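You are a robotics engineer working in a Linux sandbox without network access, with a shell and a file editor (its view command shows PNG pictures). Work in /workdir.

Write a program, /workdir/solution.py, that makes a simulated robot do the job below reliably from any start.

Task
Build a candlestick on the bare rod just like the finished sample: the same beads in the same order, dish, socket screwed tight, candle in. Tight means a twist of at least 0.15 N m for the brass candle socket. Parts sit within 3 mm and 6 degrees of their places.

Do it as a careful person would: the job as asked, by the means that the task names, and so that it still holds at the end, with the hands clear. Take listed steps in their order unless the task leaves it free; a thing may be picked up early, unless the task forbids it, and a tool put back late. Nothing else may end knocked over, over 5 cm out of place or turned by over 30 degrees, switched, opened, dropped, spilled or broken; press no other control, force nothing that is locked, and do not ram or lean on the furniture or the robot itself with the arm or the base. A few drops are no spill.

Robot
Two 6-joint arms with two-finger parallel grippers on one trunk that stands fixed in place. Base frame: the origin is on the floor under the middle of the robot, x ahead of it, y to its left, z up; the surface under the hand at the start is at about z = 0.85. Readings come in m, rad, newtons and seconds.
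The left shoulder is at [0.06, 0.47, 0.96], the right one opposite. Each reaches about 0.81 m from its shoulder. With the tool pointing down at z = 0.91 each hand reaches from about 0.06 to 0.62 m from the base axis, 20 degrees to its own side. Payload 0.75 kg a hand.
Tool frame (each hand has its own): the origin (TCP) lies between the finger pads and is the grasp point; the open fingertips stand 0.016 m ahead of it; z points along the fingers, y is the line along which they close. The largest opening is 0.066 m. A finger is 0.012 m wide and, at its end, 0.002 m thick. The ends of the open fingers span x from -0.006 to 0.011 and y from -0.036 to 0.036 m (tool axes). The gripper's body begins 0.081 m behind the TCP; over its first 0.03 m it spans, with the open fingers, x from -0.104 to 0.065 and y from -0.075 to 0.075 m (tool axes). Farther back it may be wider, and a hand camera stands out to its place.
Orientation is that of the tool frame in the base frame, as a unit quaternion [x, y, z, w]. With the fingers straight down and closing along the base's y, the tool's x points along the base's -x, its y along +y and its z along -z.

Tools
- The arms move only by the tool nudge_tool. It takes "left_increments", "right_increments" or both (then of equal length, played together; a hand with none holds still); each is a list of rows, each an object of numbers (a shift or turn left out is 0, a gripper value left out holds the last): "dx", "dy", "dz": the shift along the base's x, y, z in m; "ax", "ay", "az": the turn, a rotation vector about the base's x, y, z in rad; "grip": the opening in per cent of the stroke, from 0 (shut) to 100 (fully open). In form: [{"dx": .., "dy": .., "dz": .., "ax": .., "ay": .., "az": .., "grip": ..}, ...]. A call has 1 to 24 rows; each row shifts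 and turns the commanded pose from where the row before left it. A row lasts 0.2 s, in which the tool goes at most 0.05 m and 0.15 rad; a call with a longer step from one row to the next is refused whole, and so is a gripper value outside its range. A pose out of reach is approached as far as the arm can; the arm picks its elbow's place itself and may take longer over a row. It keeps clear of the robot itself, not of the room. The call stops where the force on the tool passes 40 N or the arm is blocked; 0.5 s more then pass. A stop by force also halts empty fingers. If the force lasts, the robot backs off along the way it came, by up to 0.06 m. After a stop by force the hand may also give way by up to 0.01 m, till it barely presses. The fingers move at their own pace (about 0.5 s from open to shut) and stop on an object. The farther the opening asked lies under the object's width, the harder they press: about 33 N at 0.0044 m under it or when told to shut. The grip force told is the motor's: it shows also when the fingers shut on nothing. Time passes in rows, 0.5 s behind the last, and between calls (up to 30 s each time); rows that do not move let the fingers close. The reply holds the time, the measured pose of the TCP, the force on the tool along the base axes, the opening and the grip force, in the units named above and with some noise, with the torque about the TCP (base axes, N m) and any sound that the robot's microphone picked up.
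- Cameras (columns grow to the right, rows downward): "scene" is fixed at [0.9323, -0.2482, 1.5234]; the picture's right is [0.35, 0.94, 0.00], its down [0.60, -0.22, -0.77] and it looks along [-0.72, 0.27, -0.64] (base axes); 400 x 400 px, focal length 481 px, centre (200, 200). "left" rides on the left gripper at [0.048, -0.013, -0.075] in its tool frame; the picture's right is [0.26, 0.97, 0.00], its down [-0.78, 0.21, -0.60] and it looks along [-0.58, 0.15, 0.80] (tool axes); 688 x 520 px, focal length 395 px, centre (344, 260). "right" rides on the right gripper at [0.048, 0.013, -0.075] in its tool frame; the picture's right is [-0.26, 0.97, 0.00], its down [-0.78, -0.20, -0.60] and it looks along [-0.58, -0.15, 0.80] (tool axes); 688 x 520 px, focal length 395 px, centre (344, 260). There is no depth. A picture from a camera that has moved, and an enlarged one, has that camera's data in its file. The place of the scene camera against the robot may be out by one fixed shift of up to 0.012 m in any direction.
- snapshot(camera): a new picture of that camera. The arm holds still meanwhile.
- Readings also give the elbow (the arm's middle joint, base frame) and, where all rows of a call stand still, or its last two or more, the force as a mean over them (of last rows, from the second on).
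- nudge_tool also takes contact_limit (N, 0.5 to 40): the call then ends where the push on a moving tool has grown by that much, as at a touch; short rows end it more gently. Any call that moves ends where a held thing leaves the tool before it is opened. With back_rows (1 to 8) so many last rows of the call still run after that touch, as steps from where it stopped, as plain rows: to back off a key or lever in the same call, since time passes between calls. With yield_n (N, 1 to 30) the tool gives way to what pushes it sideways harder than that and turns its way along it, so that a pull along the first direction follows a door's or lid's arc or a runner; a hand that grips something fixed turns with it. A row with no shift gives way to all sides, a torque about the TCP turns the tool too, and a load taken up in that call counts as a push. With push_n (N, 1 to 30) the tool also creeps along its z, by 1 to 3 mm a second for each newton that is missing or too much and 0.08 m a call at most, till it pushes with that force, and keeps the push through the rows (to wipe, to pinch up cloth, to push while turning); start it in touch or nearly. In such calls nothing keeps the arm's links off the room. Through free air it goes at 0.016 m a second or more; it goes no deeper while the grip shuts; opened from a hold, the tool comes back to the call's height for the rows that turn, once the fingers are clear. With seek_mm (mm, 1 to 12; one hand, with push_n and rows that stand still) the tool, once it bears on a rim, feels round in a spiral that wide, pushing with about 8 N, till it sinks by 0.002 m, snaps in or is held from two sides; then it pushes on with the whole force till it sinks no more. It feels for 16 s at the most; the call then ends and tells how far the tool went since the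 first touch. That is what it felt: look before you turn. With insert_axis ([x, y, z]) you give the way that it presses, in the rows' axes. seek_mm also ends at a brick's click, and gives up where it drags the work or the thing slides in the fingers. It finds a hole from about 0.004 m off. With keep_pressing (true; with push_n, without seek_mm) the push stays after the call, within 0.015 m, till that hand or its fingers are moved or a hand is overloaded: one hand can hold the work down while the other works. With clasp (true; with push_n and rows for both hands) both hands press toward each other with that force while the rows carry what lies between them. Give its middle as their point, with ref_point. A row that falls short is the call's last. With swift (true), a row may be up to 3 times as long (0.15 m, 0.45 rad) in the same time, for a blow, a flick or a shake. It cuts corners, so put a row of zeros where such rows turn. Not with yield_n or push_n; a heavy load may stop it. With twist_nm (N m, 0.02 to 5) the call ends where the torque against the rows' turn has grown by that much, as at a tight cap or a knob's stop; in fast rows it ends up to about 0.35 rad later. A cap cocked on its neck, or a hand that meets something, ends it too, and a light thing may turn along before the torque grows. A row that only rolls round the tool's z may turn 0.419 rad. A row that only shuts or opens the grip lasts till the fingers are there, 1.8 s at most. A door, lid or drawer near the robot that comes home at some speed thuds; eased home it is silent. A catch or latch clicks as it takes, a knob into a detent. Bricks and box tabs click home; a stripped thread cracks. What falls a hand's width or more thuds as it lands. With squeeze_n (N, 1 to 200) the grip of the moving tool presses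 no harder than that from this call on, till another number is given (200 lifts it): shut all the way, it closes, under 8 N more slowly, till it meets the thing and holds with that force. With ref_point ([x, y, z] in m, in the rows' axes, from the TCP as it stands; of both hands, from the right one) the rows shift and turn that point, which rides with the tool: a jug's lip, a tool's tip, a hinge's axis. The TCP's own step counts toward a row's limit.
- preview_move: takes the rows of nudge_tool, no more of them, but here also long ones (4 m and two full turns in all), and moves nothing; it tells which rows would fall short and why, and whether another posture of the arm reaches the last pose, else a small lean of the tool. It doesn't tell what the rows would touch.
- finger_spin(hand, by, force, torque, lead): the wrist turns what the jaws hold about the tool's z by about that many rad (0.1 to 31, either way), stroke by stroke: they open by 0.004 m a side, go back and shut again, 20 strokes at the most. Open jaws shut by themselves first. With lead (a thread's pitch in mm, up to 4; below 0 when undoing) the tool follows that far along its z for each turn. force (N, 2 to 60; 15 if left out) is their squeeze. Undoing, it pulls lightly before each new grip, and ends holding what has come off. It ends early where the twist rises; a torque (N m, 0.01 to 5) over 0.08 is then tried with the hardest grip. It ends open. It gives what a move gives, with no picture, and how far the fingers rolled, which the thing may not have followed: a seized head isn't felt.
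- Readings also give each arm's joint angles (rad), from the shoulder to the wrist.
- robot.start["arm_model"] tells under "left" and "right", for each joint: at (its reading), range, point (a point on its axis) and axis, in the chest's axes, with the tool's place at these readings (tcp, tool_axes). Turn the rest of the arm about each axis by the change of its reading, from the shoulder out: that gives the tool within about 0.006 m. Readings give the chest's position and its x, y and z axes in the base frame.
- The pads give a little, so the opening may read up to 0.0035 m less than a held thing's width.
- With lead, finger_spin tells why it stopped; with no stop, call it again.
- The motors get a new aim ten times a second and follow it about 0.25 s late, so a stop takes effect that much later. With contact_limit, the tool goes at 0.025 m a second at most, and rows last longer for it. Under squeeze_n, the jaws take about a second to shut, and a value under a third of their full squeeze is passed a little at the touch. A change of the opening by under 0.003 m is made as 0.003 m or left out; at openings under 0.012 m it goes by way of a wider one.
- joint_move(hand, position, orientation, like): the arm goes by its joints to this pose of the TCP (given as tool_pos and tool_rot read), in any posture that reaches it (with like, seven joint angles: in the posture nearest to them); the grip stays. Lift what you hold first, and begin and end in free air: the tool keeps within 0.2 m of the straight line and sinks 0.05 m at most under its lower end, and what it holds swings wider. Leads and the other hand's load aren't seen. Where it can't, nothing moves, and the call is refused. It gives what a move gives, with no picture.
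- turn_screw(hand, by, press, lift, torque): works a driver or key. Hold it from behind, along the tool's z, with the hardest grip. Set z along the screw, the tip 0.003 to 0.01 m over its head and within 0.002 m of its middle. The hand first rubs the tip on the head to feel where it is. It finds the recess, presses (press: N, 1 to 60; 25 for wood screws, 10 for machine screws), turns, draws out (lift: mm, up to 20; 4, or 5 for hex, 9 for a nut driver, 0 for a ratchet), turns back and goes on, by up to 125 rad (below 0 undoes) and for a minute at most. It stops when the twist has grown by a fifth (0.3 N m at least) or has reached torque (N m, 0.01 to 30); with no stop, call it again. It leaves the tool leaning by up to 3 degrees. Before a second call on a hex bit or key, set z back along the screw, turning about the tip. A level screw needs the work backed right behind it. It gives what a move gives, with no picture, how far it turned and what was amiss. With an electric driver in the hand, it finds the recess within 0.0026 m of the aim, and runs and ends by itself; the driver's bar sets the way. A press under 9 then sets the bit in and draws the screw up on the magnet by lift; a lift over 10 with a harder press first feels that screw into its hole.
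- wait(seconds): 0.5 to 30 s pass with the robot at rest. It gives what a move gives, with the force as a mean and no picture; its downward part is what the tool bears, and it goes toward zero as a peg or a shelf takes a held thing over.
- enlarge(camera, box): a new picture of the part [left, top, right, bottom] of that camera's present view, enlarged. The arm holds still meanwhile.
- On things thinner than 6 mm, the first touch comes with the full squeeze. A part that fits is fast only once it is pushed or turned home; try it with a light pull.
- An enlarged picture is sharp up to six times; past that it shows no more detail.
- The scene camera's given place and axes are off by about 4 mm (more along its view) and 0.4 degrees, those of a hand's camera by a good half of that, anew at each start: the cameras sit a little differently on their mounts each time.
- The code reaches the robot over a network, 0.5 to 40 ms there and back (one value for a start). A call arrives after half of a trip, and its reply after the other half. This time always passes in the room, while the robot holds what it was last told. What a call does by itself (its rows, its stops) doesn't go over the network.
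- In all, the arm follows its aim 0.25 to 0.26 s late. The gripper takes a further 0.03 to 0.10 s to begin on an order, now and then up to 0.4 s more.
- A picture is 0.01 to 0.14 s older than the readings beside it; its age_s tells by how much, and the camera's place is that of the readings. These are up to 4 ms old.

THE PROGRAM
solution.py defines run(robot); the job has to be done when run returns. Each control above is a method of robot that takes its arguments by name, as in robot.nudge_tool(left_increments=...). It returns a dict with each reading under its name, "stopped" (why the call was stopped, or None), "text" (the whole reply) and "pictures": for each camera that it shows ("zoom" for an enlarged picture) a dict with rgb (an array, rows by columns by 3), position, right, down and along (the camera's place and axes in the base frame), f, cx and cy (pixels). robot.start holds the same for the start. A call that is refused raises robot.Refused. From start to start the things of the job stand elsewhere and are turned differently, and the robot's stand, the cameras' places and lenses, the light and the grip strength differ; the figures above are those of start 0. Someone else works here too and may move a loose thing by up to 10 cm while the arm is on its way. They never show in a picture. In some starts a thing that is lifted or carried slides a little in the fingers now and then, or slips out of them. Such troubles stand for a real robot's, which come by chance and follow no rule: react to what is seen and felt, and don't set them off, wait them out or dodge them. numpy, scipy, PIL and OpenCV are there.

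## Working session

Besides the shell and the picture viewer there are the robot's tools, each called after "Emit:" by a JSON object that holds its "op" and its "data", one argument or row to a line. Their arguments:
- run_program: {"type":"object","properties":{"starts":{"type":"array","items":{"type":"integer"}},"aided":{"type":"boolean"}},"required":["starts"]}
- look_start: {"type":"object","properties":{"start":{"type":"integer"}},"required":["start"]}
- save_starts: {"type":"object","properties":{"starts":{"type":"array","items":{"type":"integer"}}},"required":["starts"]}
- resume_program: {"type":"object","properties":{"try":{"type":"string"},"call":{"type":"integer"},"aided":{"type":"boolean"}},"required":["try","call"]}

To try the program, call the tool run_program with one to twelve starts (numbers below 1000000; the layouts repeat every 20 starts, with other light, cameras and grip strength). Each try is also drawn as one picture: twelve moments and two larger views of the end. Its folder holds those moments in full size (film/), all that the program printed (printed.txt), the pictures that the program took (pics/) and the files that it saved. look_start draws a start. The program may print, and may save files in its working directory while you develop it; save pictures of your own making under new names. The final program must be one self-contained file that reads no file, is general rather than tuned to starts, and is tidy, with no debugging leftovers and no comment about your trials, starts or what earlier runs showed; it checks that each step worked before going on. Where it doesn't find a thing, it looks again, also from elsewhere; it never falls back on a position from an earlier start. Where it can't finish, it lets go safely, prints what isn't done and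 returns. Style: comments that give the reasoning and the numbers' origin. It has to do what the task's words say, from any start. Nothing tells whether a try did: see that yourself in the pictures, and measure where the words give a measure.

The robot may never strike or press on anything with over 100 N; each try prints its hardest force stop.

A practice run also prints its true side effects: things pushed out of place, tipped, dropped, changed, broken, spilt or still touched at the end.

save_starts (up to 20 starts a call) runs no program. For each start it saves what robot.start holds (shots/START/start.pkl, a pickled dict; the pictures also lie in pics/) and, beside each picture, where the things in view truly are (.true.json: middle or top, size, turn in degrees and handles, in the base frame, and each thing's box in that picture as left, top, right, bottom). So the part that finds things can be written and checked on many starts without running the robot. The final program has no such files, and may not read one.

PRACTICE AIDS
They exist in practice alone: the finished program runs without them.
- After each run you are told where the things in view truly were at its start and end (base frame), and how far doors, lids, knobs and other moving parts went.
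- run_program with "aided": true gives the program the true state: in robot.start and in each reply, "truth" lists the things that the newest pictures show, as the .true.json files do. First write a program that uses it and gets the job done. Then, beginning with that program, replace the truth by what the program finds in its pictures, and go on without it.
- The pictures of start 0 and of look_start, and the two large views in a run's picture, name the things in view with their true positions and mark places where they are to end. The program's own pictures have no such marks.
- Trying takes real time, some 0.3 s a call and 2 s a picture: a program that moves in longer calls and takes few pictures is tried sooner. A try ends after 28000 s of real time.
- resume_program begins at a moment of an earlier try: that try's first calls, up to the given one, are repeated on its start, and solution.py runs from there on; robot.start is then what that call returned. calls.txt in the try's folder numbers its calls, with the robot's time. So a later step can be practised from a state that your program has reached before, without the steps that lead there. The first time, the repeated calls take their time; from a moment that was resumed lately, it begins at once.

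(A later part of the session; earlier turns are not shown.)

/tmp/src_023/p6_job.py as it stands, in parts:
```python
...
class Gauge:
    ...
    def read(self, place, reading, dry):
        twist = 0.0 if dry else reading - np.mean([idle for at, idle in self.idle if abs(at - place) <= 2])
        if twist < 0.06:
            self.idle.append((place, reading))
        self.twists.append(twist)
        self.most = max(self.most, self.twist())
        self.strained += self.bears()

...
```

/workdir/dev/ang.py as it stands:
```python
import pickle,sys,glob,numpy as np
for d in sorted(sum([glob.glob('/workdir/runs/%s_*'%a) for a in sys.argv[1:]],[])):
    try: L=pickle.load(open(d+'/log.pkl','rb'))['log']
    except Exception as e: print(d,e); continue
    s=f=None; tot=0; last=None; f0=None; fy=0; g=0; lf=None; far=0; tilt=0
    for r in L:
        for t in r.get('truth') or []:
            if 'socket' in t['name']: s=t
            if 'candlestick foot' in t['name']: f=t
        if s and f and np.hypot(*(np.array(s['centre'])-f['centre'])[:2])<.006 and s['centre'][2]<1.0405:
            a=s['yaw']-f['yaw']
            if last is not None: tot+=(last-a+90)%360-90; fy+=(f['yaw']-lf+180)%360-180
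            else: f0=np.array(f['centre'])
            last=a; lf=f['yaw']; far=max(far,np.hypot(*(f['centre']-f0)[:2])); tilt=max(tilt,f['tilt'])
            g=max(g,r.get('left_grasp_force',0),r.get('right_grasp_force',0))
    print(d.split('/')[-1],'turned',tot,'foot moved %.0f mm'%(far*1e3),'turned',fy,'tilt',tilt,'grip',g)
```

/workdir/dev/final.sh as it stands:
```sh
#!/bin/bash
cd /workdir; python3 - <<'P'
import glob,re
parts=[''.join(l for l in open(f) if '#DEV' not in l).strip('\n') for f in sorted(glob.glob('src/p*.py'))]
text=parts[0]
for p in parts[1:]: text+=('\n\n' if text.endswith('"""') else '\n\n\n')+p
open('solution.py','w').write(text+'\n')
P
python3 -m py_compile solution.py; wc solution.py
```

Emit:
{"op": "run_program", "data": {
  "starts": [66,67,68,69,70,71,72,73,74,75,76,77],
  "aided": true
}}

```text
start 66: the program ran to its end; ended at 985 s after 803 calls; force stops 0; side effects: none; picture: runs/043_start66/film.png
truly, at the start (base frame, m): candlestick foot middle [0.445, 0.08, 0.939], turned -90.0 degrees; teal cone bead middle [0.427, -0.1, 0.86], turned 12.0 degrees; yellow ball bead middle [0.359, 0.053, 0.863], turned -134.0 degrees; purple ring bead middle [0.376, 0.204, 0.857], turned -1.0 degrees; pink drum bead middle [0.406, 0.274, 0.861], turned -7.0 degrees; black disc bead middle [0.397, -0.026, 0.856], turned -91.0 degrees; orange spindle bead middle [0.448, 0.189, 0.86], turned -75.0 degrees; green ball bead middle [0.544, -0.25, 0.863], turned -71.0 degrees; grey drip dish middle [0.534, 0.193, 0.855], turned -89.0 degrees; cream candle middle [0.398, -0.216, 0.89], turned 15.0 degrees; brass candle socket middle [0.428, -0.161, 0.865], turned 29.0 degrees; blue ball bead middle [0.456, -0.03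, 0.863], turned -90.0 degrees; finished sample candlestick middle [0.509, 0.31, 0.98], turned -77.0 degrees; candle block middle [0.538, -0.12, 0.862], turned -90.0 degrees; red ring bead middle [0.552, 0.08, 0.857], turned -90.0 degrees; clean paper cup middle [0.64, 0.335, 0.892], turned -95.0 degrees
truly, at the end (base frame, m): candlestick foot middle [0.449, 0.078, 0.939], turned -97.0 degrees; teal cone bead middle [0.449, 0.078, 0.884], turned 15.0 degrees; yellow ball bead middle [0.448, 0.079, 0.907], turned -147.0 degrees; purple ring bead middle [0.449, 0.078, 0.927], turned -36.0 degrees; pink drum bead middle [0.449, 0.078, 0.945], turned -53.0 degrees; black disc bead middle [0.449, 0.079, 0.962], turned -117.0 degrees; orange spindle bead middle [0.449, 0.078, 0.978], turned -120.0 degrees; green ball bead middle [0.449, 0.078, 1.001], turned -85.0 degrees; grey drip dish middle [0.449, 0.078, 1.018], turned -142.0 degrees; cream candle middle [0.449, 0.078, 1.07], turned 45.0 degrees; brass candle socket middle [0.449, 0.078, 1.033], turned 20.0 degrees; finished sample candlestick middle [0.509, 0.31, 0.98], turned -77.0 degrees
truly, parts that move: scale tare button slides from 0 (shut) to 2 (open) mm: -0 at the start, -0 to -0 on the way, -0 at the end
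Setback: the arm has fallen short.
The teal bead is in place.
The yellow bead is in place.
The purple bead is in place.
The pink bead is in place.
The black bead is in place.
The orange bead is in place.
The green bead is in place.
The dish is in place.
The socket is in place.
The candle is in place.
The socket is tight: at least 0.171 N m.

start 67: the program ran to its end; ended at 974 s after 780 calls; force stops 0; side effects: none; picture: runs/043_start67/film.png
truly, at the start (base frame, m): candlestick foot middle [0.406, -0.045, 0.939], turned -94.0 degrees; teal cone bead middle [0.357, -0.311, 0.86], turned -25.0 degrees; yellow ball bead middle [0.399, 0.051, 0.863], turned 32.0 degrees; purple ring bead middle [0.473, -0.158, 0.857], turned -100.0 degrees; pink drum bead middle [0.503, 0.06, 0.861], turned -13.0 degrees; black disc bead middle [0.35, -0.189, 0.856], turned -88.0 degrees; orange spindle bead middle [0.303, -0.109, 0.86], turned 108.0 degrees; green ball bead middle [0.504, -0.342, 0.863], turned -44.0 degrees; grey drip dish middle [0.306, 0.162, 0.854], turned 88.0 degrees; cream candle middle [0.454, -0.429, 0.89], turned -119.0 degrees; brass candle socket middle [0.329, -0.458, 0.865], turned -165.0 degrees; blue ball bead middle [0.406, -0.18, 0.863], turned -90.0 degrees; finished sample candlestick middle [0.45, 0.166, 0.98], turned -76.0 degrees; candle block middle [0.488, -0.27, 0.862], turned -90.0 degrees; red ring bead middle [0.502, -0.07, 0.857], turned -90.0 degrees; scale tare button middle [0.594, -0.335, 0.869], slid to -0.0 (shut 0.0, open 0.002)
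truly, at the end (base frame, m): candlestick foot middle [0.375, -0.047, 0.939], turned -96.0 degrees; teal cone bead middle [0.374, -0.047, 0.884], turned 22.0 degrees; yellow ball bead middle [0.375, -0.046, 0.907], turned 17.0 degrees; purple ring bead middle [0.374, -0.047, 0.927], turned -67.0 degrees; pink drum bead middle [0.375, -0.046, 0.945], turned -91.0 degrees; black disc bead middle [0.374, -0.046, 0.962], turned -15.0 degrees; orange spindle bead middle [0.375, -0.047, 0.978], turned 142.0 degrees; green ball bead middle [0.375, -0.046, 1.001], turned 81.0 degrees; grey drip dish middle [0.375, -0.047, 1.018], turned 82.0 degrees; cream candle middle [0.375, -0.046, 1.07], turned -37.0 degrees; brass candle socket middle [0.375, -0.047, 1.033], turned 169.0 degrees; finished sample candlestick middle [0.45, 0.166, 0.98], turned -76.0 degrees; blue ball bead middle [0.406, -0.18, 0.863], turned -90.0 degrees; candle block middle [0.488, -0.27, 0.862], turned -90.0 degrees
truly, parts that move: scale tare button slides from 0 (shut) to 2 (open) mm: -0 at the start, -0 to -0 on the way, -0 at the end
The teal bead is in place.
The yellow bead is in place.
The purple bead is in place.
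The pink bead is in place.
The black bead is in place.
The orange bead is in place.
The green bead is in place.
The dish is in place.
The socket is in place.
The candle is in place.
The socket is tight: at least 0.177 N m.

start 68: the program ran to its end; ended at 1005 s after 818 calls; force stops 0; side effects: none; picture: runs/043_start68/film.png
truly, at the start (base frame, m): candlestick foot middle [0.405, -0.032, 0.939], turned -95.0 degrees; teal cone bead middle [0.327, -0.287, 0.86], turned -30.0 degrees; yellow ball bead middle [0.317, 0.106, 0.863], turned -129.0 degrees; purple ring bead middle [0.474, -0.134, 0.857], turned -86.0 degrees; pink drum bead middle [0.318, 0.187, 0.861], turned -104.0 degrees; black disc bead middle [0.303, 0.014, 0.856], turned 1.0 degrees; orange spindle bead middle [0.406, 0.08, 0.86], turned -94.0 degrees; green ball bead middle [0.39, -0.384, 0.863], turned 0.0 degrees; grey drip dish middle [0.487, 0.076, 0.855], turned -82.0 degrees; cream candle middle [0.335, -0.168, 0.89], turned -72.0 degrees; brass candle socket middle [0.371, -0.222, 0.865], turned -99.0 degrees; finished sample candlestick middle [0.443, 0.188, 0.98], turned -83.0 degrees; blue ball bead middle [0.406, -0.13, 0.863], turned -90.0 degrees; clean paper cup middle [0.59, 0.235, 0.892], turned -95.0 degrees; clean paper cup middle [0.6, 0.14, 0.892], turned -40.0 degrees; red ring bead middle [0.502, -0.02, 0.857], turned -90.0 degrees
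truly, at the end (base frame, m): candlestick foot middle [0.404, -0.033, 0.939], turned -99.0 degrees; teal cone bead middle [0.404, -0.032, 0.884], turned 43.0 degrees; yellow ball bead middle [0.405, -0.033, 0.907], turned -122.0 degrees; purple ring bead middle [0.405, -0.033, 0.927], turned -128.0 degrees; pink drum bead middle [0.404, -0.033, 0.945], turned -74.0 degrees; black disc bead middle [0.404, -0.032, 0.962], turned 20.0 degrees; orange spindle bead middle [0.404, -0.032, 0.978], turned -138.0 degrees; green ball bead middle [0.404, -0.032, 1.001], turned 78.0 degrees; grey drip dish middle [0.405, -0.033, 1.018], turned -78.0 degrees; cream candle middle [0.404, -0.032, 1.07], turned -30.0 degrees; brass candle socket middle [0.404, -0.033, 1.033], turned -159.0 degrees; finished sample candlestick middle [0.443, 0.188, 0.98], turned -83.0 degrees; blue ball bead middle [0.406, -0.13, 0.863], turned -90.0 degrees; candle block middle [0.488, -0.22, 0.862], turned -90.0 degrees
truly, parts that move: scale tare button slides from 0 (shut) to 2 (open) mm: -0 at the start, -0 to -0 on the way, -0 at the end
The teal bead is in place.
The yellow bead is in place.
The purple bead is in place.
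The pink bead is in place.
The black bead is in place.
The orange bead is in place.
The green bead is in place.
The dish is in place.
The socket is in place.
The candle is in place.
The socket is tight: at least 0.164 N m.

start 69: the program ran to its end; ended at 936 s after 743 calls; force stops 0; side effects: none; picture: runs/043_start69/film.png
truly, at the start (base frame, m): candlestick foot middle [0.303, 0.098, 0.939], turned 9.0 degrees; teal cone bead middle [0.36, -0.174, 0.86], turned -18.0 degrees; yellow ball bead middle [0.298, 0.207, 0.863], turned -8.0 degrees; purple ring bead middle [0.421, -0.015, 0.857], turned -65.0 degrees; pink drum bead middle [0.29, 0.326, 0.861], turned 28.0 degrees; black disc bead middle [0.278, -0.003, 0.856], turned -86.0 degrees; orange spindle bead middle [0.361, 0.201, 0.86], turned -97.0 degrees; green ball bead middle [0.278, -0.139, 0.863], turned -131.0 degrees; grey drip dish middle [0.438, 0.2, 0.855], turned -93.0 degrees; cream candle middle [0.277, -0.277, 0.89], turned 55.0 degrees; brass candle socket middle [0.334, -0.105, 0.865], turned -121.0 degrees; blue ball bead middle [0.356, -0.03, 0.863], turned -90.0 degrees; finished sample candlestick middle [0.405, 0.301, 0.98], turned -86.0 degrees; candle block middle [0.438, -0.12, 0.862], turned -90.0 degrees; red ring bead middle [0.452, 0.08, 0.857], turned -90.0 degrees; clean paper cup middle [0.55, 0.05, 0.892], turned -80.0 degrees
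truly, at the end (base frame, m): candlestick foot middle [0.302, 0.099, 0.939], turned 8.0 degrees; teal cone bead middle [0.302, 0.099, 0.884], turned -55.0 degrees; yellow ball bead middle [0.302, 0.1, 0.907], turned -32.0 degrees; purple ring bead middle [0.302, 0.099, 0.927], turned -22.0 degrees; pink drum bead middle [0.302, 0.1, 0.945], turned 67.0 degrees; black disc bead middle [0.302, 0.1, 0.962], turned -52.0 degrees; orange spindle bead middle [0.301, 0.099, 0.978], turned -142.0 degrees; green ball bead middle [0.301, 0.099, 1.001], turned -130.0 degrees; grey drip dish middle [0.302, 0.1, 1.018], turned 155.0 degrees; cream candle middle [0.301, 0.099, 1.07], turned 120.0 degrees; brass candle socket middle [0.302, 0.099, 1.033], turned -153.0 degrees; finished sample candlestick middle [0.405, 0.301, 0.98], turned -86.0 degrees; clean paper cup middle [0.54, 0.335, 0.892], turned -95.0 degrees; candle block middle [0.438, -0.12, 0.862], turned -90.0 degrees; clean paper cup middle [0.55, 0.24, 0.892], turned -40.0 degrees
truly, parts that move: scale tare button slides from 0 (shut) to 2 (open) mm: -0 at the start, -0 to -0 on the way, -0 at the end
The teal bead is in place.
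The yellow bead is in place.
The purple bead is in place.
The pink bead is in place.
The black bead is in place.
The orange bead is in place.
The green bead is in place.
The dish is in place.
The socket is in place.
The candle is in place.
The socket is tight: at least 0.165 N m.

start 70: the program ran to its end; ended at 948 s after 771 calls; force stops 0; side effects: none; picture: runs/043_start70/film.png
truly, at the start (base frame, m): candlestick foot middle [0.321, 0.027, 0.939], turned -89.0 degrees; teal cone bead middle [0.288, -0.163, 0.86], turned 77.0 degrees; yellow ball bead middle [0.279, 0.128, 0.863], turned -83.0 degrees; purple ring bead middle [0.442, -0.064, 0.857], turned -88.0 degrees; pink drum bead middle [0.278, 0.217, 0.861], turned -157.0 degrees; black disc bead middle [0.288, -0.089, 0.856], turned -96.0 degrees; orange spindle bead middle [0.356, 0.142, 0.86], turned -99.0 degrees; green ball bead middle [0.334, -0.334, 0.863], turned 164.0 degrees; grey drip dish middle [0.43, 0.116, 0.855], turned -82.0 degrees; cream candle middle [0.36, -0.239, 0.89], turned 130.0 degrees; brass candle socket middle [0.252, -0.248, 0.865], turned -173.0 degrees; blue ball bead middle [0.356, -0.08, 0.863], turned -90.0 degrees; finished sample candlestick middle [0.408, 0.247, 0.98], turned -93.0 degrees; candle block middle [0.438, -0.17, 0.862], turned -90.0 degrees; red ring bead middle [0.452, 0.03, 0.857], turned -90.0 degrees; clean paper cup middle [0.54, 0.285, 0.892], turned -95.0 degrees
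truly, at the end (base frame, m): candlestick foot middle [0.321, 0.028, 0.939], turned -90.0 degrees; teal cone bead middle [0.321, 0.028, 0.884], turned 112.0 degrees; yellow ball bead middle [0.322, 0.028, 0.907], turned -35.0 degrees; purple ring bead middle [0.321, 0.028, 0.927], turned -75.0 degrees; pink drum bead middle [0.321, 0.029, 0.945], turned -111.0 degrees; black disc bead middle [0.322, 0.028, 0.962], turned -54.0 degrees; orange spindle bead middle [0.321, 0.029, 0.978], turned -151.0 degrees; green ball bead middle [0.321, 0.028, 1.001], turned -123.0 degrees; grey drip dish middle [0.321, 0.028, 1.018], turned -129.0 degrees; cream candle middle [0.321, 0.028, 1.07], turned 118.0 degrees; brass candle socket middle [0.321, 0.028, 1.033], turned -163.0 degrees; finished sample candlestick middle [0.408, 0.247, 0.98], turned -93.0 degrees; candle block middle [0.438, -0.17, 0.862], turned -90.0 degrees; clean paper cup middle [0.54, 0.285, 0.892], turned -95.0 degrees; blue ball bead middle [0.356, -0.08, 0.863], turned -90.0 degrees; scale tare button middle [0.544, -0.235, 0.869], slid to -0.0 (shut 0.0, open 0.002)
truly, parts that move: scale tare button slides from 0 (shut) to 2 (open) mm: -0 at the start, -0 to -0 on the way, -0 at the end
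The teal bead is in place.
The yellow bead is in place.
The purple bead is in place.
The pink bead is in place.
The black bead is in place.
The orange bead is in place.
The green bead is in place.
The dish is in place.
The socket is in place.
The candle is in place.
The socket is tight: at least 0.166 N m.

start 71: the program ran to its end; ended at 959 s after 770 calls; force stops 0; side effects: none; picture: runs/043_start71/film.png
truly, at the start (base frame, m): candlestick foot middle [0.365, 0.063, 0.939], turned -91.0 degrees; teal cone bead middle [0.316, -0.132, 0.86], turned 136.0 degrees; yellow ball bead middle [0.409, 0.189, 0.863], turned 135.0 degrees; purple ring bead middle [0.511, -0.01, 0.857], turned -82.0 degrees; pink drum bead middle [0.331, 0.192, 0.861], turned -65.0 degrees; black disc bead middle [0.311, -0.035, 0.856], turned -90.0 degrees; orange spindle bead middle [0.303, 0.305, 0.86], turned 175.0 degrees; green ball bead middle [0.418, -0.11, 0.863], turned -169.0 degrees; grey drip dish middle [0.489, 0.17, 0.855], turned -87.0 degrees; cream candle middle [0.391, -0.273, 0.89], turned 109.0 degrees; brass candle socket middle [0.515, -0.235, 0.865], turned -159.0 degrees; blue ball bead middle [0.406, -0.03, 0.863], turned -90.0 degrees; candle block middle [0.488, -0.12, 0.862], turned -90.0 degrees; finished sample candlestick middle [0.428, 0.297, 0.98], turned -87.0 degrees; red ring bead middle [0.502, 0.08, 0.857], turned -90.0 degrees; clean paper cup middle [0.6, 0.05, 0.892], turned -80.0 degrees
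truly, at the end (base frame, m): candlestick foot middle [0.366, 0.062, 0.939], turned -93.0 degrees; teal cone bead middle [0.366, 0.063, 0.884], turned 175.0 degrees; yellow ball bead middle [0.366, 0.062, 0.907], turned 104.0 degrees; purple ring bead middle [0.366, 0.063, 0.927], turned -69.0 degrees; pink drum bead middle [0.366, 0.063, 0.945], turned -97.0 degrees; black disc bead middle [0.366, 0.063, 0.962], turned -57.0 degrees; orange spindle bead middle [0.366, 0.063, 0.978], turned -164.0 degrees; green ball bead middle [0.366, 0.063, 1.001], turned -121.0 degrees; grey drip dish middle [0.366, 0.063, 1.018], turned -138.0 degrees; cream candle middle [0.366, 0.063, 1.07], turned 104.0 degrees; brass candle socket middle [0.366, 0.062, 1.033], turned -135.0 degrees; finished sample candlestick middle [0.428, 0.297, 0.98], turned -87.0 degrees
truly, parts that move: scale tare button slides from 0 (shut) to 2 (open) mm: -0 at the start, -0 to -0 on the way, -0 at the end
The teal bead is in place.
The yellow bead is in place.
The purple bead is in place.
The pink bead is in place.
The black bead is in place.
The orange bead is in place.
The green bead is in place.
The dish is in place.
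The socket is in place.
The candle is in place.
The socket is tight: at least 0.172 N m.

start 72: the program ran to its end; ended at 1147 s after 943 calls; force stops 0; side effects: none; picture: runs/043_start72/film.png
truly, at the start (base frame, m): candlestick foot middle [0.338, -0.023, 0.939], turned -91.0 degrees; teal cone bead middle [0.295, -0.207, 0.86], turned 75.0 degrees; yellow ball bead middle [0.242, -0.06, 0.863], turned -91.0 degrees; purple ring bead middle [0.442, -0.136, 0.857], turned -89.0 degrees; pink drum bead middle [0.282, 0.209, 0.861], turned -26.0 degrees; black disc bead middle [0.278, -0.131, 0.856], turned -95.0 degrees; orange spindle bead middle [0.272, 0.125, 0.86], turned -58.0 degrees; green ball bead middle [0.363, -0.241, 0.863], turned -29.0 degrees; grey drip dish middle [0.377, 0.089, 0.854], turned -58.0 degrees; cream candle middle [0.345, -0.358, 0.89], turned 115.0 degrees; brass candle socket middle [0.448, -0.335, 0.865], turned 158.0 degrees; finished sample candlestick middle [0.41, 0.208, 0.98], turned -75.0 degrees; blue ball bead middle [0.356, -0.13, 0.863], turned -90.0 degrees; candle block middle [0.438, -0.22, 0.862], turned -90.0 degrees; red ring bead middle [0.452, -0.02, 0.857], turned -90.0 degrees; clean paper cup middle [0.54, 0.045, 0.892], turned -125.0 degrees
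truly, at the end (base frame, m): candlestick foot middle [0.345, 0.009, 0.939], turned -94.0 degrees; teal cone bead middle [0.345, 0.008, 0.884], turned 137.0 degrees; yellow ball bead middle [0.345, 0.008, 0.907], turned -79.0 degrees; purple ring bead middle [0.345, 0.008, 0.927], turned -95.0 degrees; pink drum bead middle [0.345, 0.009, 0.945], turned 21.0 degrees; black disc bead middle [0.345, 0.009, 0.962], turned -91.0 degrees; orange spindle bead middle [0.345, 0.008, 0.978], turned -65.0 degrees; green ball bead middle [0.345, 0.008, 1.001], turned 31.0 degrees; grey drip dish middle [0.345, 0.009, 1.018], turned -61.0 degrees; cream candle middle [0.346, 0.009, 1.07], turned -174.0 degrees; brass candle socket middle [0.345, 0.009, 1.033], turned 99.0 degrees; finished sample candlestick middle [0.41, 0.208, 0.98], turned -75.0 degrees; candle block middle [0.438, -0.22, 0.862], turned -90.0 degrees; blue ball bead middle [0.356, -0.13, 0.863], turned -90.0 degrees; scale tare button middle [0.544, -0.285, 0.869], slid to -0.0 (shut 0.0, open 0.002); clean paper cup middle [0.54, 0.235, 0.892], turned -95.0 degrees
truly, parts that move: scale tare button slides from 0 (shut) to 2 (open) mm: -0 at the start, -0 to -0 on the way, -0 at the end
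The teal bead is in place.
The yellow bead is in place.
The purple bead is in place.
The pink bead is in place.
The black bead is in place.
The orange bead is in place.
The green bead is in place.
The dish is in place.
The socket is in place.
The candle is in place.
The socket is tight: at least 0.162 N m.

start 73: the program ran to its end; ended at 955 s after 777 calls; force stops 0; side effects: none; picture: runs/043_start73/film.png
truly, at the start (base frame, m): candlestick foot middle [0.318, -0.067, 0.939], turned -21.0 degrees; teal cone bead middle [0.291, -0.279, 0.86], turned -17.0 degrees; yellow ball bead middle [0.304, 0.15, 0.863], turned 85.0 degrees; purple ring bead middle [0.444, -0.139, 0.857], turned -80.0 degrees; pink drum bead middle [0.282, 0.061, 0.861], turned 72.0 degrees; black disc bead middle [0.269, -0.18, 0.856], turned -85.0 degrees; orange spindle bead middle [0.352, 0.042, 0.86], turned -88.0 degrees; green ball bead middle [0.414, -0.363, 0.863], turned 61.0 degrees; grey drip dish middle [0.444, 0.014, 0.855], turned -88.0 degrees; cream candle middle [0.256, -0.374, 0.89], turned -108.0 degrees; brass candle socket middle [0.378, -0.297, 0.865], turned 139.0 degrees; blue ball bead middle [0.356, -0.18, 0.863], turned -90.0 degrees; finished sample candlestick middle [0.416, 0.147, 0.98], turned -79.0 degrees; red ring bead middle [0.452, -0.07, 0.857], turned -90.0 degrees; candle block middle [0.438, -0.27, 0.862], turned -90.0 degrees; clean paper cup middle [0.55, -0.1, 0.892], turned -80.0 degrees
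truly, at the end (base frame, m): candlestick foot middle [0.318, -0.068, 0.939], turned -21.0 degrees; teal cone bead middle [0.318, -0.068, 0.884], turned 67.0 degrees; yellow ball bead middle [0.318, -0.068, 0.907], turned 98.0 degrees; purple ring bead middle [0.318, -0.068, 0.927], turned -82.0 degrees; pink drum bead middle [0.318, -0.068, 0.945], turned 29.0 degrees; black disc bead middle [0.318, -0.068, 0.962], turned -25.0 degrees; orange spindle bead middle [0.318, -0.068, 0.978], turned -130.0 degrees; green ball bead middle [0.318, -0.068, 1.001], turned 59.0 degrees; grey drip dish middle [0.318, -0.068, 1.018], turned -140.0 degrees; cream candle middle [0.318, -0.068, 1.07], turned -52.0 degrees; brass candle socket middle [0.318, -0.068, 1.033], turned 171.0 degrees; blue ball bead middle [0.356, -0.18, 0.863], turned -90.0 degrees; candle block middle [0.438, -0.27, 0.862], turned -90.0 degrees; finished sample candlestick middle [0.416, 0.147, 0.98], turned -79.0 degrees; scale tare button middle [0.544, -0.335, 0.869], slid to -0.0 (shut 0.0, open 0.002)
truly, parts that move: scale tare button slides from 0 (shut) to 2 (open) mm: -0 at the start, -0 to -0 on the way, -0 at the end
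The teal bead is in place.
The yellow bead is in place.
The purple bead is in place.
The pink bead is in place.
The black bead is in place.
The orange bead is in place.
The green bead is in place.
The dish is in place.
The socket is in place.
The candle is in place.
The socket is tight: at least 0.166 N m.

start 74: the program ran to its end; ended at 409 s after 352 calls; force stops 0; side effects: none; picture: runs/043_start74/film.png
truly, at the start (base frame, m): candlestick foot middle [0.381, 0.083, 0.939], turned -90.0 degrees; teal cone bead middle [0.414, -0.27, 0.86], turned -11.0 degrees; yellow ball bead middle [0.332, 0.339, 0.863], turned -136.0 degrees; purple ring bead middle [0.483, -0.002, 0.857], turned -70.0 degrees; pink drum bead middle [0.333, 0.258, 0.861], turned -76.0 degrees; black disc bead middle [0.34, -0.039, 0.856], turned -99.0 degrees; orange spindle bead middle [0.36, 0.18, 0.86], turned -101.0 degrees; green ball bead middle [0.404, -0.101, 0.863], turned -147.0 degrees; grey drip dish middle [0.451, 0.187, 0.855], turned -76.0 degrees; finished sample candlestick middle [0.46, 0.3, 0.98], turned -75.0 degrees; clean paper cup middle [0.59, 0.335, 0.892], turned -95.0 degrees; clean paper cup middle [0.6, 0.24, 0.892], turned -40.0 degrees; steel plate middle [0.633, -0.453, 0.864], turned -90.0 degrees; steel plate middle [0.633, -0.452, 0.86], turned -90.0 degrees; clean paper cup middle [0.59, 0.145, 0.892], turned -125.0 degrees; red ring bead middle [0.502, 0.08, 0.857], turned -90.0 degrees
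truly, at the end (base frame, m): candlestick foot middle [0.381, 0.08, 0.939], turned -92.0 degrees; teal cone bead middle [0.381, 0.08, 0.884], turned 10.0 degrees; yellow ball bead middle [0.382, 0.08, 0.907], turned -94.0 degrees; purple ring bead middle [0.382, 0.08, 0.927], turned -69.0 degrees; pink drum bead middle [0.382, 0.08, 0.945], turned -30.0 degrees; black disc bead middle [0.381, 0.08, 0.962], turned -120.0 degrees; orange spindle bead middle [0.382, 0.08, 0.978], turned -72.0 degrees; green ball bead middle [0.404, -0.101, 0.863], turned -147.0 degrees; grey drip dish middle [0.451, 0.187, 0.855], turned -76.0 degrees; cream candle middle [0.4, -0.206, 0.89], turned -45.0 degrees; brass candle socket middle [0.492, -0.237, 0.865], turned -156.0 degrees; finished sample candlestick middle [0.46, 0.3, 0.98], turned -75.0 degrees
truly, parts that move: scale tare button slides from 0 (shut) to 2 (open) mm: -0 at the start, -0 to -0 on the way, -0 at the end
The teal bead is in place.
The yellow bead is in place.
Setback: things have been moved.
Setback: things have been moved.
The purple bead is in place.
The pink bead is in place.
The black bead is in place.
The orange bead is in place.
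Stopped: cannot access local variable 'near' where it is not associated with a value. Not done: green bead, dish, socket, candle.

start 75: the program ran to its end; ended at 941 s after 765 calls; force stops 0; side effects: none; picture: runs/043_start75/film.png
truly, at the start (base frame, m): candlestick foot middle [0.346, -0.037, 0.939], turned -90.0 degrees; teal cone bead middle [0.359, -0.215, 0.86], turned -2.0 degrees; yellow ball bead middle [0.242, 0.091, 0.863], turned -104.0 degrees; purple ring bead middle [0.444, -0.11, 0.857], turned -88.0 degrees; pink drum bead middle [0.271, 0.176, 0.861], turned -119.0 degrees; black disc bead middle [0.25, -0.006, 0.856], turned 87.0 degrees; orange spindle bead middle [0.309, 0.096, 0.86], turned -83.0 degrees; green ball bead middle [0.287, -0.203, 0.863], turned 97.0 degrees; grey drip dish middle [0.409, 0.089, 0.855], turned -110.0 degrees; cream candle middle [0.268, -0.148, 0.89], turned -34.0 degrees; brass candle socket middle [0.339, -0.333, 0.865], turned 165.0 degrees; finished sample candlestick middle [0.38, 0.207, 0.98], turned -73.0 degrees; blue ball bead middle [0.356, -0.13, 0.863], turned -90.0 degrees; candle block middle [0.438, -0.22, 0.862], turned -90.0 degrees; red ring bead middle [0.452, -0.02, 0.857], turned -90.0 degrees; clean paper cup middle [0.54, 0.045, 0.892], turned -125.0 degrees
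truly, at the end (base frame, m): candlestick foot middle [0.346, -0.037, 0.939], turned -90.0 degrees; teal cone bead middle [0.346, -0.037, 0.884], turned 61.0 degrees; yellow ball bead middle [0.346, -0.038, 0.907], turned -115.0 degrees; purple ring bead middle [0.346, -0.037, 0.927], turned -75.0 degrees; pink drum bead middle [0.346, -0.037, 0.945], turned -117.0 degrees; black disc bead middle [0.346, -0.038, 0.962], turned 59.0 degrees; orange spindle bead middle [0.346, -0.037, 0.978], turned -77.0 degrees; green ball bead middle [0.346, -0.037, 1.001], turned 63.0 degrees; grey drip dish middle [0.347, -0.037, 1.018], turned -169.0 degrees; cream candle middle [0.347, -0.038, 1.07], turned -30.0 degrees; brass candle socket middle [0.346, -0.037, 1.033], turned -159.0 degrees; finished sample candlestick middle [0.38, 0.207, 0.98], turned -73.0 degrees; candle block middle [0.438, -0.22, 0.862], turned -90.0 degrees; blue ball bead middle [0.356, -0.13, 0.863], turned -90.0 degrees; scale tare button middle [0.544, -0.285, 0.869], slid to -0.0 (shut 0.0, open 0.002)
truly, parts that move: scale tare button slides from 0 (shut) to 2 (open) mm: -0 at the start, -0 to -0 on the way, -0 at the end
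The teal bead is in place.
The yellow bead is in place.
The purple bead is in place.
The pink bead is in place.
The black bead is in place.
The orange bead is in place.
The green bead is in place.
The dish is in place.
The socket is in place.
The candle is in place.
The socket is tight: at least 0.179 N m.

start 76: the program ran to its end; ended at 963 s after 782 calls; force stops 0; side effects: none; picture: runs/043_start76/film.png
truly, at the start (base frame, m): candlestick foot middle [0.375, -0.027, 0.939], turned -97.0 degrees; teal cone bead middle [0.43, -0.305, 0.86], turned 54.0 degrees; yellow ball bead middle [0.309, 0.089, 0.863], turned -88.0 degrees; purple ring bead middle [0.496, -0.099, 0.857], turned -5.0 degrees; pink drum bead middle [0.31, 0.205, 0.861], turned 89.0 degrees; black disc bead middle [0.331, -0.137, 0.856], turned 73.0 degrees; orange spindle bead middle [0.404, 0.083, 0.86], turned -84.0 degrees; green ball bead middle [0.332, -0.318, 0.863], turned -110.0 degrees; grey drip dish middle [0.479, 0.054, 0.855], turned -97.0 degrees; cream candle middle [0.456, -0.405, 0.89], turned -156.0 degrees; brass candle socket middle [0.353, -0.232, 0.865], turned -45.0 degrees; finished sample candlestick middle [0.409, 0.192, 0.98], turned -97.0 degrees; blue ball bead middle [0.406, -0.13, 0.863], turned -90.0 degrees; candle block middle [0.488, -0.22, 0.862], turned -90.0 degrees; red ring bead middle [0.502, -0.02, 0.857], turned -90.0 degrees; clean paper cup middle [0.59, 0.235, 0.892], turned -95.0 degrees
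truly, at the end (base frame, m): candlestick foot middle [0.376, -0.028, 0.939], turned -97.0 degrees; teal cone bead middle [0.376, -0.029, 0.884], turned 119.0 degrees; yellow ball bead middle [0.376, -0.029, 0.907], turned -66.0 degrees; purple ring bead middle [0.376, -0.028, 0.927], turned 9.0 degrees; pink drum bead middle [0.376, -0.028, 0.945], turned 38.0 degrees; black disc bead middle [0.376, -0.028, 0.962], turned 116.0 degrees; orange spindle bead middle [0.376, -0.028, 0.978], turned -139.0 degrees; green ball bead middle [0.376, -0.028, 1.001], turned -46.0 degrees; grey drip dish middle [0.376, -0.029, 1.018], turned -99.0 degrees; cream candle middle [0.376, -0.028, 1.07], turned -76.0 degrees; brass candle socket middle [0.376, -0.028, 1.033], turned -26.0 degrees; finished sample candlestick middle [0.409, 0.192, 0.98], turned -97.0 degrees; blue ball bead middle [0.406, -0.13, 0.863], turned -90.0 degrees; candle block middle [0.488, -0.22, 0.862], turned -90.0 degrees
truly, parts that move: scale tare button slides from 0 (shut) to 2 (open) mm: -0 at the start, -0 to -0 on the way, -0 at the end
The teal bead is in place.
The yellow bead is in place.
The purple bead is in place.
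The pink bead is in place.
The black bead is in place.
The orange bead is in place.
The green bead is in place.
The dish is in place.
The socket is in place.
The candle is in place.
The socket is tight: at least 0.165 N m.

start 77: the program ran to its end; ended at 965 s after 784 calls; force stops 0; side effects: none; picture: runs/043_start77/film.png
truly, at the start (base frame, m): candlestick foot middle [0.376, 0.094, 0.939], turned 89.0 degrees; teal cone bead middle [0.358, -0.105, 0.86], turned -67.0 degrees; yellow ball bead middle [0.317, 0.211, 0.863], turned -112.0 degrees; purple ring bead middle [0.509, -0.022, 0.857], turned -74.0 degrees; pink drum bead middle [0.306, 0.324, 0.861], turned 164.0 degrees; black disc bead middle [0.332, -0.03, 0.856], turned -95.0 degrees; orange spindle bead middle [0.406, 0.194, 0.86], turned -94.0 degrees; green ball bead middle [0.343, -0.216, 0.863], turned 17.0 degrees; grey drip dish middle [0.485, 0.174, 0.855], turned -91.0 degrees; cream candle middle [0.515, -0.215, 0.89], turned 115.0 degrees; brass candle socket middle [0.429, -0.182, 0.865], turned -13.0 degrees; blue ball bead middle [0.406, -0.03, 0.863], turned -90.0 degrees; finished sample candlestick middle [0.464, 0.295, 0.98], turned -81.0 degrees; candle block middle [0.488, -0.12, 0.862], turned -90.0 degrees; red ring bead middle [0.502, 0.08, 0.857], turned -90.0 degrees; clean paper cup middle [0.6, 0.05, 0.892], turned -80.0 degrees
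truly, at the end (base frame, m): candlestick foot middle [0.378, 0.095, 0.939], turned 86.0 degrees; teal cone bead middle [0.378, 0.094, 0.884], turned -33.0 degrees; yellow ball bead middle [0.378, 0.094, 0.907], turned -55.0 degrees; purple ring bead middle [0.378, 0.095, 0.927], turned -37.0 degrees; pink drum bead middle [0.378, 0.095, 0.945], turned 163.0 degrees; black disc bead middle [0.378, 0.094, 0.962], turned -99.0 degrees; orange spindle bead middle [0.378, 0.094, 0.978], turned -110.0 degrees; green ball bead middle [0.378, 0.095, 1.001], turned 71.0 degrees; grey drip dish middle [0.378, 0.095, 1.018], turned -157.0 degrees; cream candle middle [0.378, 0.095, 1.07], turned -179.0 degrees; brass candle socket middle [0.378, 0.095, 1.033], turned 7.0 degrees; finished sample candlestick middle [0.464, 0.295, 0.98], turned -81.0 degrees
truly, parts that move: scale tare button slides from 0 (shut) to 2 (open) mm: -0 at the start, -0 to -0 on the way, -0 at the end
Setback: it isn't where it was.
The teal bead is in place.
The yellow bead is in place.
The purple bead is in place.
The pink bead is in place.
The black bead is in place.
The orange bead is in place.
The green bead is in place.
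The dish is in place.
The socket is in place.
The candle is in place.
The socket is tight: at least 0.162 N m.
```

```bash
cd /workdir; cat > dev/shadow.py <<'E'
import ast,builtins,sys
src=open('/workdir/solution.py').read(); t=ast.parse(src)
top={n.name for n in t.body if isinstance(n,(ast.FunctionDef,ast.ClassDef))}
glob=set(top)|{x.id for n in t.body if isinstance(n,ast.Assign) for x in ast.walk(n) if isinstance(x,ast.Name) and isinstance(x.ctx,ast.Store)}|{a.asname or a.name for n in t.body if isinstance(n,(ast.Import,ast.ImportFrom)) for a in n.names}
for f in ast.walk(t):
    if isinstance(f,ast.FunctionDef):
        loc={a.arg for a in f.args.args}|{x.id for x in ast.walk(f) if isinstance(x,ast.Name) and isinstance(x.ctx,ast.Store)}
        called={x.func.id for x in ast.walk(f) if isinstance(x,ast.Call) and isinstance(x.func,ast.Name)}
        for n in sorted(loc&top): print(f.name,f.lineno,'shadows',n,'AND CALLS IT' if n in called else '')
used={x.id for x in ast.walk(t) if isinstance(x,ast.Name) and isinstance(x.ctx,ast.Load)}|{x.attr for x in ast.walk(t) if isinstance(x,ast.Attribute) and isinstance(x.ctx,ast.Load)}
print('unused',[n for n in glob|{f.name for f in ast.walk(t) if isinstance(f,ast.FunctionDef)}|{x.attr for x in ast.walk(t) if isinstance(x,ast.Attribute) and isinstance(x.ctx,ast.Store)} if n not in used])
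alln={x.id for x in ast.walk(t) if isinstance(x,ast.Name) and isinstance(x.ctx,ast.Store)}|{a.arg for x in ast.walk(t) if isinstance(x,ast.arguments) for a in x.args+([x.vararg] if x.vararg else [])+([x.kwarg] if x.kwarg else [])}|{f.name for f in ast.walk(t) if isinstance(f,ast.FunctionDef)}|{h.name for h in ast.walk(t) if isinstance(h,ast.ExceptHandler)}|glob|set(dir(builtins))
print('undefined',{x.id for x in ast.walk(t) if isinstance(x,ast.Name)}-alln)
E
dev/final.sh; python3 dev/shadow.py; grep -v -E "find [a-z]+ .*(\[ *-?[0-9.]+ +-?[0-9.]+ +-?[0-9.]+\]) merit 0.[0-2]" runs/043_start74/log.txt | grep -n -E "find|check|stands|SETB|pick|DONE" | sed -n 12,70p | cut -c1-170; python3 dev/ang.py 043
```

```text
  2335  15497 119704 solution.py
turn 137 shadows rotvec 
fit_edges 335 shadows moved 
calibrate 1197 shadows column 
follow 733 shadows moved 
line_up 803 shadows near 
settle 812 shadows near 
reach_to 1842 shadows near 
pick_up 1849 shadows near AND CALLS IT
carry 2007 shadows near 
start_thread 2106 shadows angle 
turn_socket 2129 shadows angle 
unused ['run', '__init__']
undefined set()
12:  find socket [ 500.3 -222.3  865. ] [  0.   0. 100.] merit 1.00
13:  find dish [457.4 205.7 854.1] [  0.   0. 100.] merit 0.94
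26:  find foot [463.1 297.9 862. ] merit 0.99
27:  find foot [384.3  80.8 862. ] merit 0.97
28:  find candle [ 402.4 -209.8  890.3] [  0.   0. 100.] merit 0.32
29:  find candle [154.3 137.8 889.8] [  0.   0. 100.] merit 0.34
30:  find candle [171.5 163.5 890.1] [  0.   0. 100.] merit 0.36
33:  find purple [486.2  -5.7 857.5] [  0.   0. 100.] merit 0.93
34:  find green [ 660.4 -594.3  865.5] [46.1 88.7  3. ] merit 0.31
35:  find green [ 661.5 -593.5  865.5] [11.3 98.9 -9.1] merit 0.35
36:  find green [ 659.9 -593.7  865.5] [-59.6  79.9   7.8] merit 0.36
37:  find green [ 661.2 -594.   865.5] [-100.     1.     0.1] merit 0.31
38:  find green [ 661.6 -593.5  865.5] [-11.7 -98.9   8.7] merit 0.36
39:  find green [ 660.3 -594.2  865.5] [ 85.9 -51.2   0.3] merit 0.30
40:  find green [ 660.9 -594.2  865.4] [89.2 -0.4 45.2] merit 0.32
41:  find green [ 660.7 -594.3  865.4] [77.4 44.2 45.4] merit 0.37
42:  find green [ 662.4 -593.4  865.4] [45.3 78.5 42.3] merit 0.37
43:  find green [ 685.8 -582.2  865.4] [ 5.9 89.6 44. ] merit 0.23
44:  find green [ 662.1 -593.   865.4] [-44.2  79.6  41.3] merit 0.33
45:  find green [ 661.2 -593.9  865.4] [-77.5  43.8  45.6] merit 0.31
46:  find green [ 660.5 -594.2  865.4] [ 40.1 -83.4  38. ] merit 0.30
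47:  find green [ 659.5 -594.6  865.4] [ 77.6 -44.1  45.2] merit 0.31
48:  find green [ 659.2 -594.8  865.3] [60.5 -0.4 79.6] merit 0.30
49:  find green [ 658.4 -595.   865.3] [53.  29.4 79.6] merit 0.33
50:  find green [ 661.  -594.   865.3] [30.  52.5 79.6] merit 0.34
51:  find green [ 659.7 -594.8  865.3] [-52.3  14.2  84. ] merit 0.25
52:  find green [ 660.2 -594.4  865.3] [-61.5  -0.2  78.8] merit 0.30
53:  find green [ 660.1 -594.5  865.3] [-52.7 -31.9  78.8] merit 0.30
54:  find green [ 661.9 -593.3  865.5] [11.7 99.  -8. ] merit 0.37
55:  find green [ 661.1 -593.5  865.5] [-56.8  81.6  10.9] merit 0.30
56:  find green [ 659.8 -594.5  865.5] [-47.1 -88.2  -2.9] merit 0.31
57:  find green [ 661.8 -593.3  865.5] [-11.9 -99.    8. ] merit 0.37
58:  find green [ 661.1 -593.5  865.5] [ 56.9 -81.5 -11.3] merit 0.30
59:  find green [ 660.9 -593.9  865.5] [ 86.7 -49.8  -0.1] merit 0.30
60:  find green [ 660.9 -594.1  865.4] [89.1 -0.2 45.4] merit 0.33
61:  find green [ 660.9 -594.1  865.4] [77.3 44.1 45.6] merit 0.34
62:  find green [ 662.3 -593.3  865.4] [44.7 78.7 42.5] merit 0.35
63:  find green [ 662.4 -592.8  865.4] [-43.4  80.4  40.6] merit 0.32
64:  find green [ 659.5 -594.6  865.4] [ 76.8 -44.8  45.7] merit 0.32
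65:  find green [ 660.6 -594.2  865.3] [60.6  0.3 79.5] merit 0.31
66:  find green [ 661.9 -593.6  865.3] [52.  30.6 79.7] merit 0.39
67:  find green [ 661.1 -594.   865.3] [30.2 52.8 79.4] merit 0.40
68:  find green [ 660.9 -594.1  865.3] [-29.6 -53.7  79. ] merit 0.24
69:  find green [ 659.7 -594.6  865.5] [100.   -0.5   0.1] merit 0.30
70:  find green [ 659.4 -594.7  865.5] [86.9 49.5  0.1] merit 0.33
71:  find green [ 659.8 -594.5  865.5] [-100.     0.5    0.5] merit 0.30
72:  find green [ 659.4 -594.7  865.5] [-86.9 -49.5  -0.1] merit 0.33
73:  find green [ 659.9 -594.5  865.4] [77.4 44.  45.5] merit 0.31
74:  find green [ 685.7 -582.4  865.4] [45.5 77.4 44. ] merit 0.21
75:  find green [ 685.6 -582.5  865.4] [-89.3   0.2  45. ] merit 0.20
76:  find green [ 685.6 -582.4  865.4] [ -0.2 -88.8  46. ] merit 0.21
77:  find green [ 660.8 -594.1  865.3] [60.4 -0.3 79.7] merit 0.30
78:  find green [ 662.  -593.6  865.3] [51.7 30.7 79.9] merit 0.34
79:  find green [ 660.8 -594.1  865.3] [29.8 52.6 79.6] merit 0.33
80:  find green [ 659.7 -594.6  865.3] [-29.7 -53.7  79. ] merit 0.24
81:  find green [ 407.1 -104.1  863. ] [  0.   0. 100.] merit 0.75
82:  find green [ 405.2 -100.6  865.5] [98.9 11.9  8.4] merit 0.75
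83:  find green [ 405.1 -100.7  865.5] [90.7 41.8 -5.1] merit 1.00
84:  find green [ 405.4 -100.8  865.5] [60.8 79.  -7.5] merit 0.75
043_start66 turned 2194.0 foot moved 4 mm turned -7.0 tilt 0 grip 31.7
043_start67 turned 2199.0 foot moved 5 mm turned -3.0 tilt 0 grip 29.6
043_start68 turned 2193.0 foot moved 3 mm turned -4.0 tilt 0 grip 29.0
043_start69 turned 2192.0 foot moved 3 mm turned -1.0 tilt 0 grip 33.7
043_start70 turned 2203.0 foot moved 1 mm turned -1.0 tilt 0 grip 33.8
043_start71 turned 2200.0 foot moved 2 mm turned -2.0 tilt 1 grip 33.7
043_start72 turned 2200.0 foot moved 4 mm turned -2.0 tilt 0 grip 24.9
043_start73 turned 2199.0 foot moved 1 mm turned 0.0 tilt 1 grip 33.9
043_start74 turned 0 foot moved 0 mm turned 0 tilt 0 grip 0
043_start75 turned 2195.0 foot moved 1 mm turned 0.0 tilt 1 grip 33.9
043_start76 turned 2197.0 foot moved 2 mm turned 0.0 tilt 0 grip 31.9
043_start77 turned 2198.0 foot moved 2 mm turned -3.0 tilt 0 grip 33.7
```

```bash
cd /workdir; grep -n -E "find|check|stands|SETB|pick|DONE|cups|order" runs/043_start74/log.txt | grep -v -E "find (green|purple) " | cut -c1-170 | head -70; grep -n -E "find (green|purple) " runs/043_start74/log.txt | awk '$NF>0.7' | head -30 | cut -c1-120
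```

```text
1:  find foot [466.2 319.8 862. ] merit 0.98
2:  find foot [387.2 100.3 862. ] merit 0.99
3:  find teal [ 422.4 -256.2  860. ] [  0.   0. 100.] merit 1.00
7:  find red [509.7  98.  857.5] [  0.   0. 100.] merit 1.00
8:  find pink [337.2 276.  860.5] [  0.   0. 100.] merit 1.00
9:  find orange [364.7 197.7 860. ] [  0.   0. 100.] merit 1.00
10:  find yellow [335.9 357.4 863. ] [  0.   0. 100.] merit 1.00
11:  find black [346.4 -23.8 856. ] [  0.   0. 100.] merit 1.00
12:  find candle [155.1 156.2 890. ] [  0.   0. 100.] merit 0.33
13:  find candle [177.3 189.7 890. ] [  0.   0. 100.] merit 0.28
14:  find socket [ 500.3 -222.3  865. ] [  0.   0. 100.] merit 1.00
15:  find dish [457.4 205.7 854.1] [  0.   0. 100.] merit 0.94
28:  find foot [463.1 297.9 862. ] merit 0.99
29:  find foot [384.3  80.8 862. ] merit 0.97
32:  find candle [ 402.4 -209.8  890.3] [  0.   0. 100.] merit 0.32
33:  find candle [154.3 137.8 889.8] [  0.   0. 100.] merit 0.34
34:  find candle [171.5 163.5 890.1] [  0.   0. 100.] merit 0.36
35:cups [603.4  47.7] [595.4 333.6] [603.4 236. ] [595.6 146.1]
36:order ['teal', 'yellow', 'purple', 'pink', 'black', 'orange', 'green']
186:pick teal right yaw 1.10 tilt 0.80 [ 418.3 -273.1  860. ] (array([-0.2, -0.4,  0. ]), np.float64(0.97)) 2 miss 0.95
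187:  check green seen 0.56 sup 0.55 inside 0.25 [0.1 0.  0.1]
205:DONE teal 128 149.1
206:  check green seen 0.59 sup 0.46 inside 0.00 [-0.  0. -0.]
207:pick yellow left yaw -1.16 tilt 0.60 [334.1 336.  863. ] (array([0.1, 0. , 0. ]), np.float64(0.89)) 8 miss 0.47
224:DONE yellow 165 196.7
225:  stands seen 0.05 sup 0.75 [-0.2  0.3  0. ]
226:pick purple right yaw 1.23 tilt 0.70 [486.6  -5.5 857.5] (array([-0. , -0.1,  0. ]), np.float64(0.95)) 2 miss 0.9
227:  check green seen 0.96 sup 0.70 inside 0.01 [-0.  0. -0.]
339:SETBACK put_on ('purple',) things have been moved 175
340:  check socket seen 1.00 sup 1.00 inside 0.34 [0.1 0.  0.1]
341:pick purple right yaw 0.83 tilt 0.60 [486.6  -5.1 857.5] (array([-0.1,  0.1,  0. ]), np.float64(0.92)) 2 miss 0.89
342:  check green seen 0.63 sup 0.36 inside 0.00 [-0.  0. -0.]
346:SETBACK put_on ('purple',) things have been moved 185
347:pick purple right yaw 1.43 tilt 0.80 [486.8  -5.  857.5] (array([ 0.1, -0.4,  0. ]), np.float64(0.97)) 2 miss 0.9
348:  check socket seen 1.00 sup 1.00 inside 0.35 [0.1 0.  0.1]
361:DONE purple 221 253.7
362:pick pink left yaw -1.36 tilt 0.60 [335.4 255.4 860.5] (array([-0.3,  0.4, -0. ]), np.float64(0.99)) 4 miss 0.58
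378:DONE pink 257 299.1
379:pick black left yaw -0.66 tilt 0.60 [343.8 -42.  855.9] (array([-1.1,  0.5,  0.1]), np.float64(1.0)) 2 miss 0.62
394:DONE black 295 341.3
395:  stands seen 0.04 sup 0.50 [-0.   0.4  0. ]
396:pick orange left yaw -1.37 tilt 0.60 [362.5 177.8 859.9] (array([-0. ,  0.4,  0.1]), np.float64(1.0)) 2 miss 0.66
411:DONE orange 333 383.6
412:  stands seen 0.04 sup 0.50 [-0.1  0.3  0. ]
527:pick green right yaw 0.40 tilt 0.60 [ 663.8 -592.5  863. ] False 0 miss 0.88
541:    self.pick_up(thing, take)
543:  File "solution.py", line 1870, in pick_up
544:    self.room.find_part(view, kind, fallen=True, area=near(thing.centre, 0.1))
37:  find purple [486.2  -5.7 857.5] [  0.   0. 100.] merit 0.93
149:  find green [ 407.1 -104.1  863. ] [  0.   0. 100.] merit 0.75
150:  find green [ 405.2 -100.6  865.5] [98.9 11.9  8.4] merit 0.75
151:  find green [ 405.1 -100.7  865.5] [90.7 41.8 -5.1] merit 1.00
152:  find green [ 405.4 -100.8  865.5] [60.8 79.  -7.5] merit 0.75
153:  find green [ 405.  -101.   865.5] [  0.7 100.   -2.7] merit 0.75
154:  find green [ 405.  -100.2  865.5] [-47.1  88.2  -2.5] merit 0.91
155:  find green [ 405.1 -100.9  865.5] [-87.1  49.2  -2. ] merit 0.75
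156:  find green [ 405.2 -100.6  865.5] [-98.9 -11.9  -8.4] merit 0.75
157:  find green [ 405.1 -100.7  865.5] [-90.7 -41.8   5.1] merit 1.00
158:  find green [ 405.4 -100.8  865.5] [-60.8 -79.    7.5] merit 0.75
159:  find green [ 405.  -101.   865.5] [  -0.7 -100.     2.6] merit 0.75
160:  find green [ 405.  -100.3  865.5] [ 47.1 -88.2   1.4] merit 0.90
161:  find green [ 405.1 -101.   865.5] [ 87.1 -49.1   2. ] merit 0.75
162:  find green [ 405.  -100.5  865.4] [91.  -0.7 41.4] merit 0.75
163:  find green [ 405.3 -100.4  865.4] [78.7 44.3 42.9] merit 0.75
164:  find green [ 405.2 -100.8  865.4] [48.  75.3 44.9] merit 0.75
165:  find green [ 405.2 -101.   865.4] [ 1.3 89.2 45.2] merit 0.75
166:  find green [ 405.1 -100.9  865.4] [-44.3  76.7  46.4] merit 0.75
167:  find green [ 405.1 -101.   865.4] [-78.1  43.5  44.8] merit 0.75
168:  find green [ 405.2 -101.   865.4] [-89.5  -1.3  44.5] merit 0.75
169:  find green [ 405.2 -101.4  865.4] [-74.  -52.7  41.7] merit 0.75
170:  find green [ 405.1 -101.2  865.4] [-44.7 -79.8  40.5] merit 1.00
171:  find green [ 404.9 -101.2  865.4] [ -5.2 -83.3  55. ] merit 0.84
172:  find green [ 404.8 -100.3  865.4] [ 40.8 -74.1  53.4] merit 0.90
173:  find green [ 405.  -100.6  865.4] [ 75.  -38.5  53.8] merit 0.79
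174:  find green [ 405.3 -100.9  865.3] [58.3  3.5 81.2] merit 0.75
175:  find green [ 405.3 -100.9  865.3] [60.2 23.9 76.2] merit 0.75
176:  find green [ 405.2 -101.   865.3] [31.9 50.6 80.1] merit 0.75
177:  find green [ 405.2 -101.2  865.3] [ 3.1 59.4 80.4] merit 0.75
```

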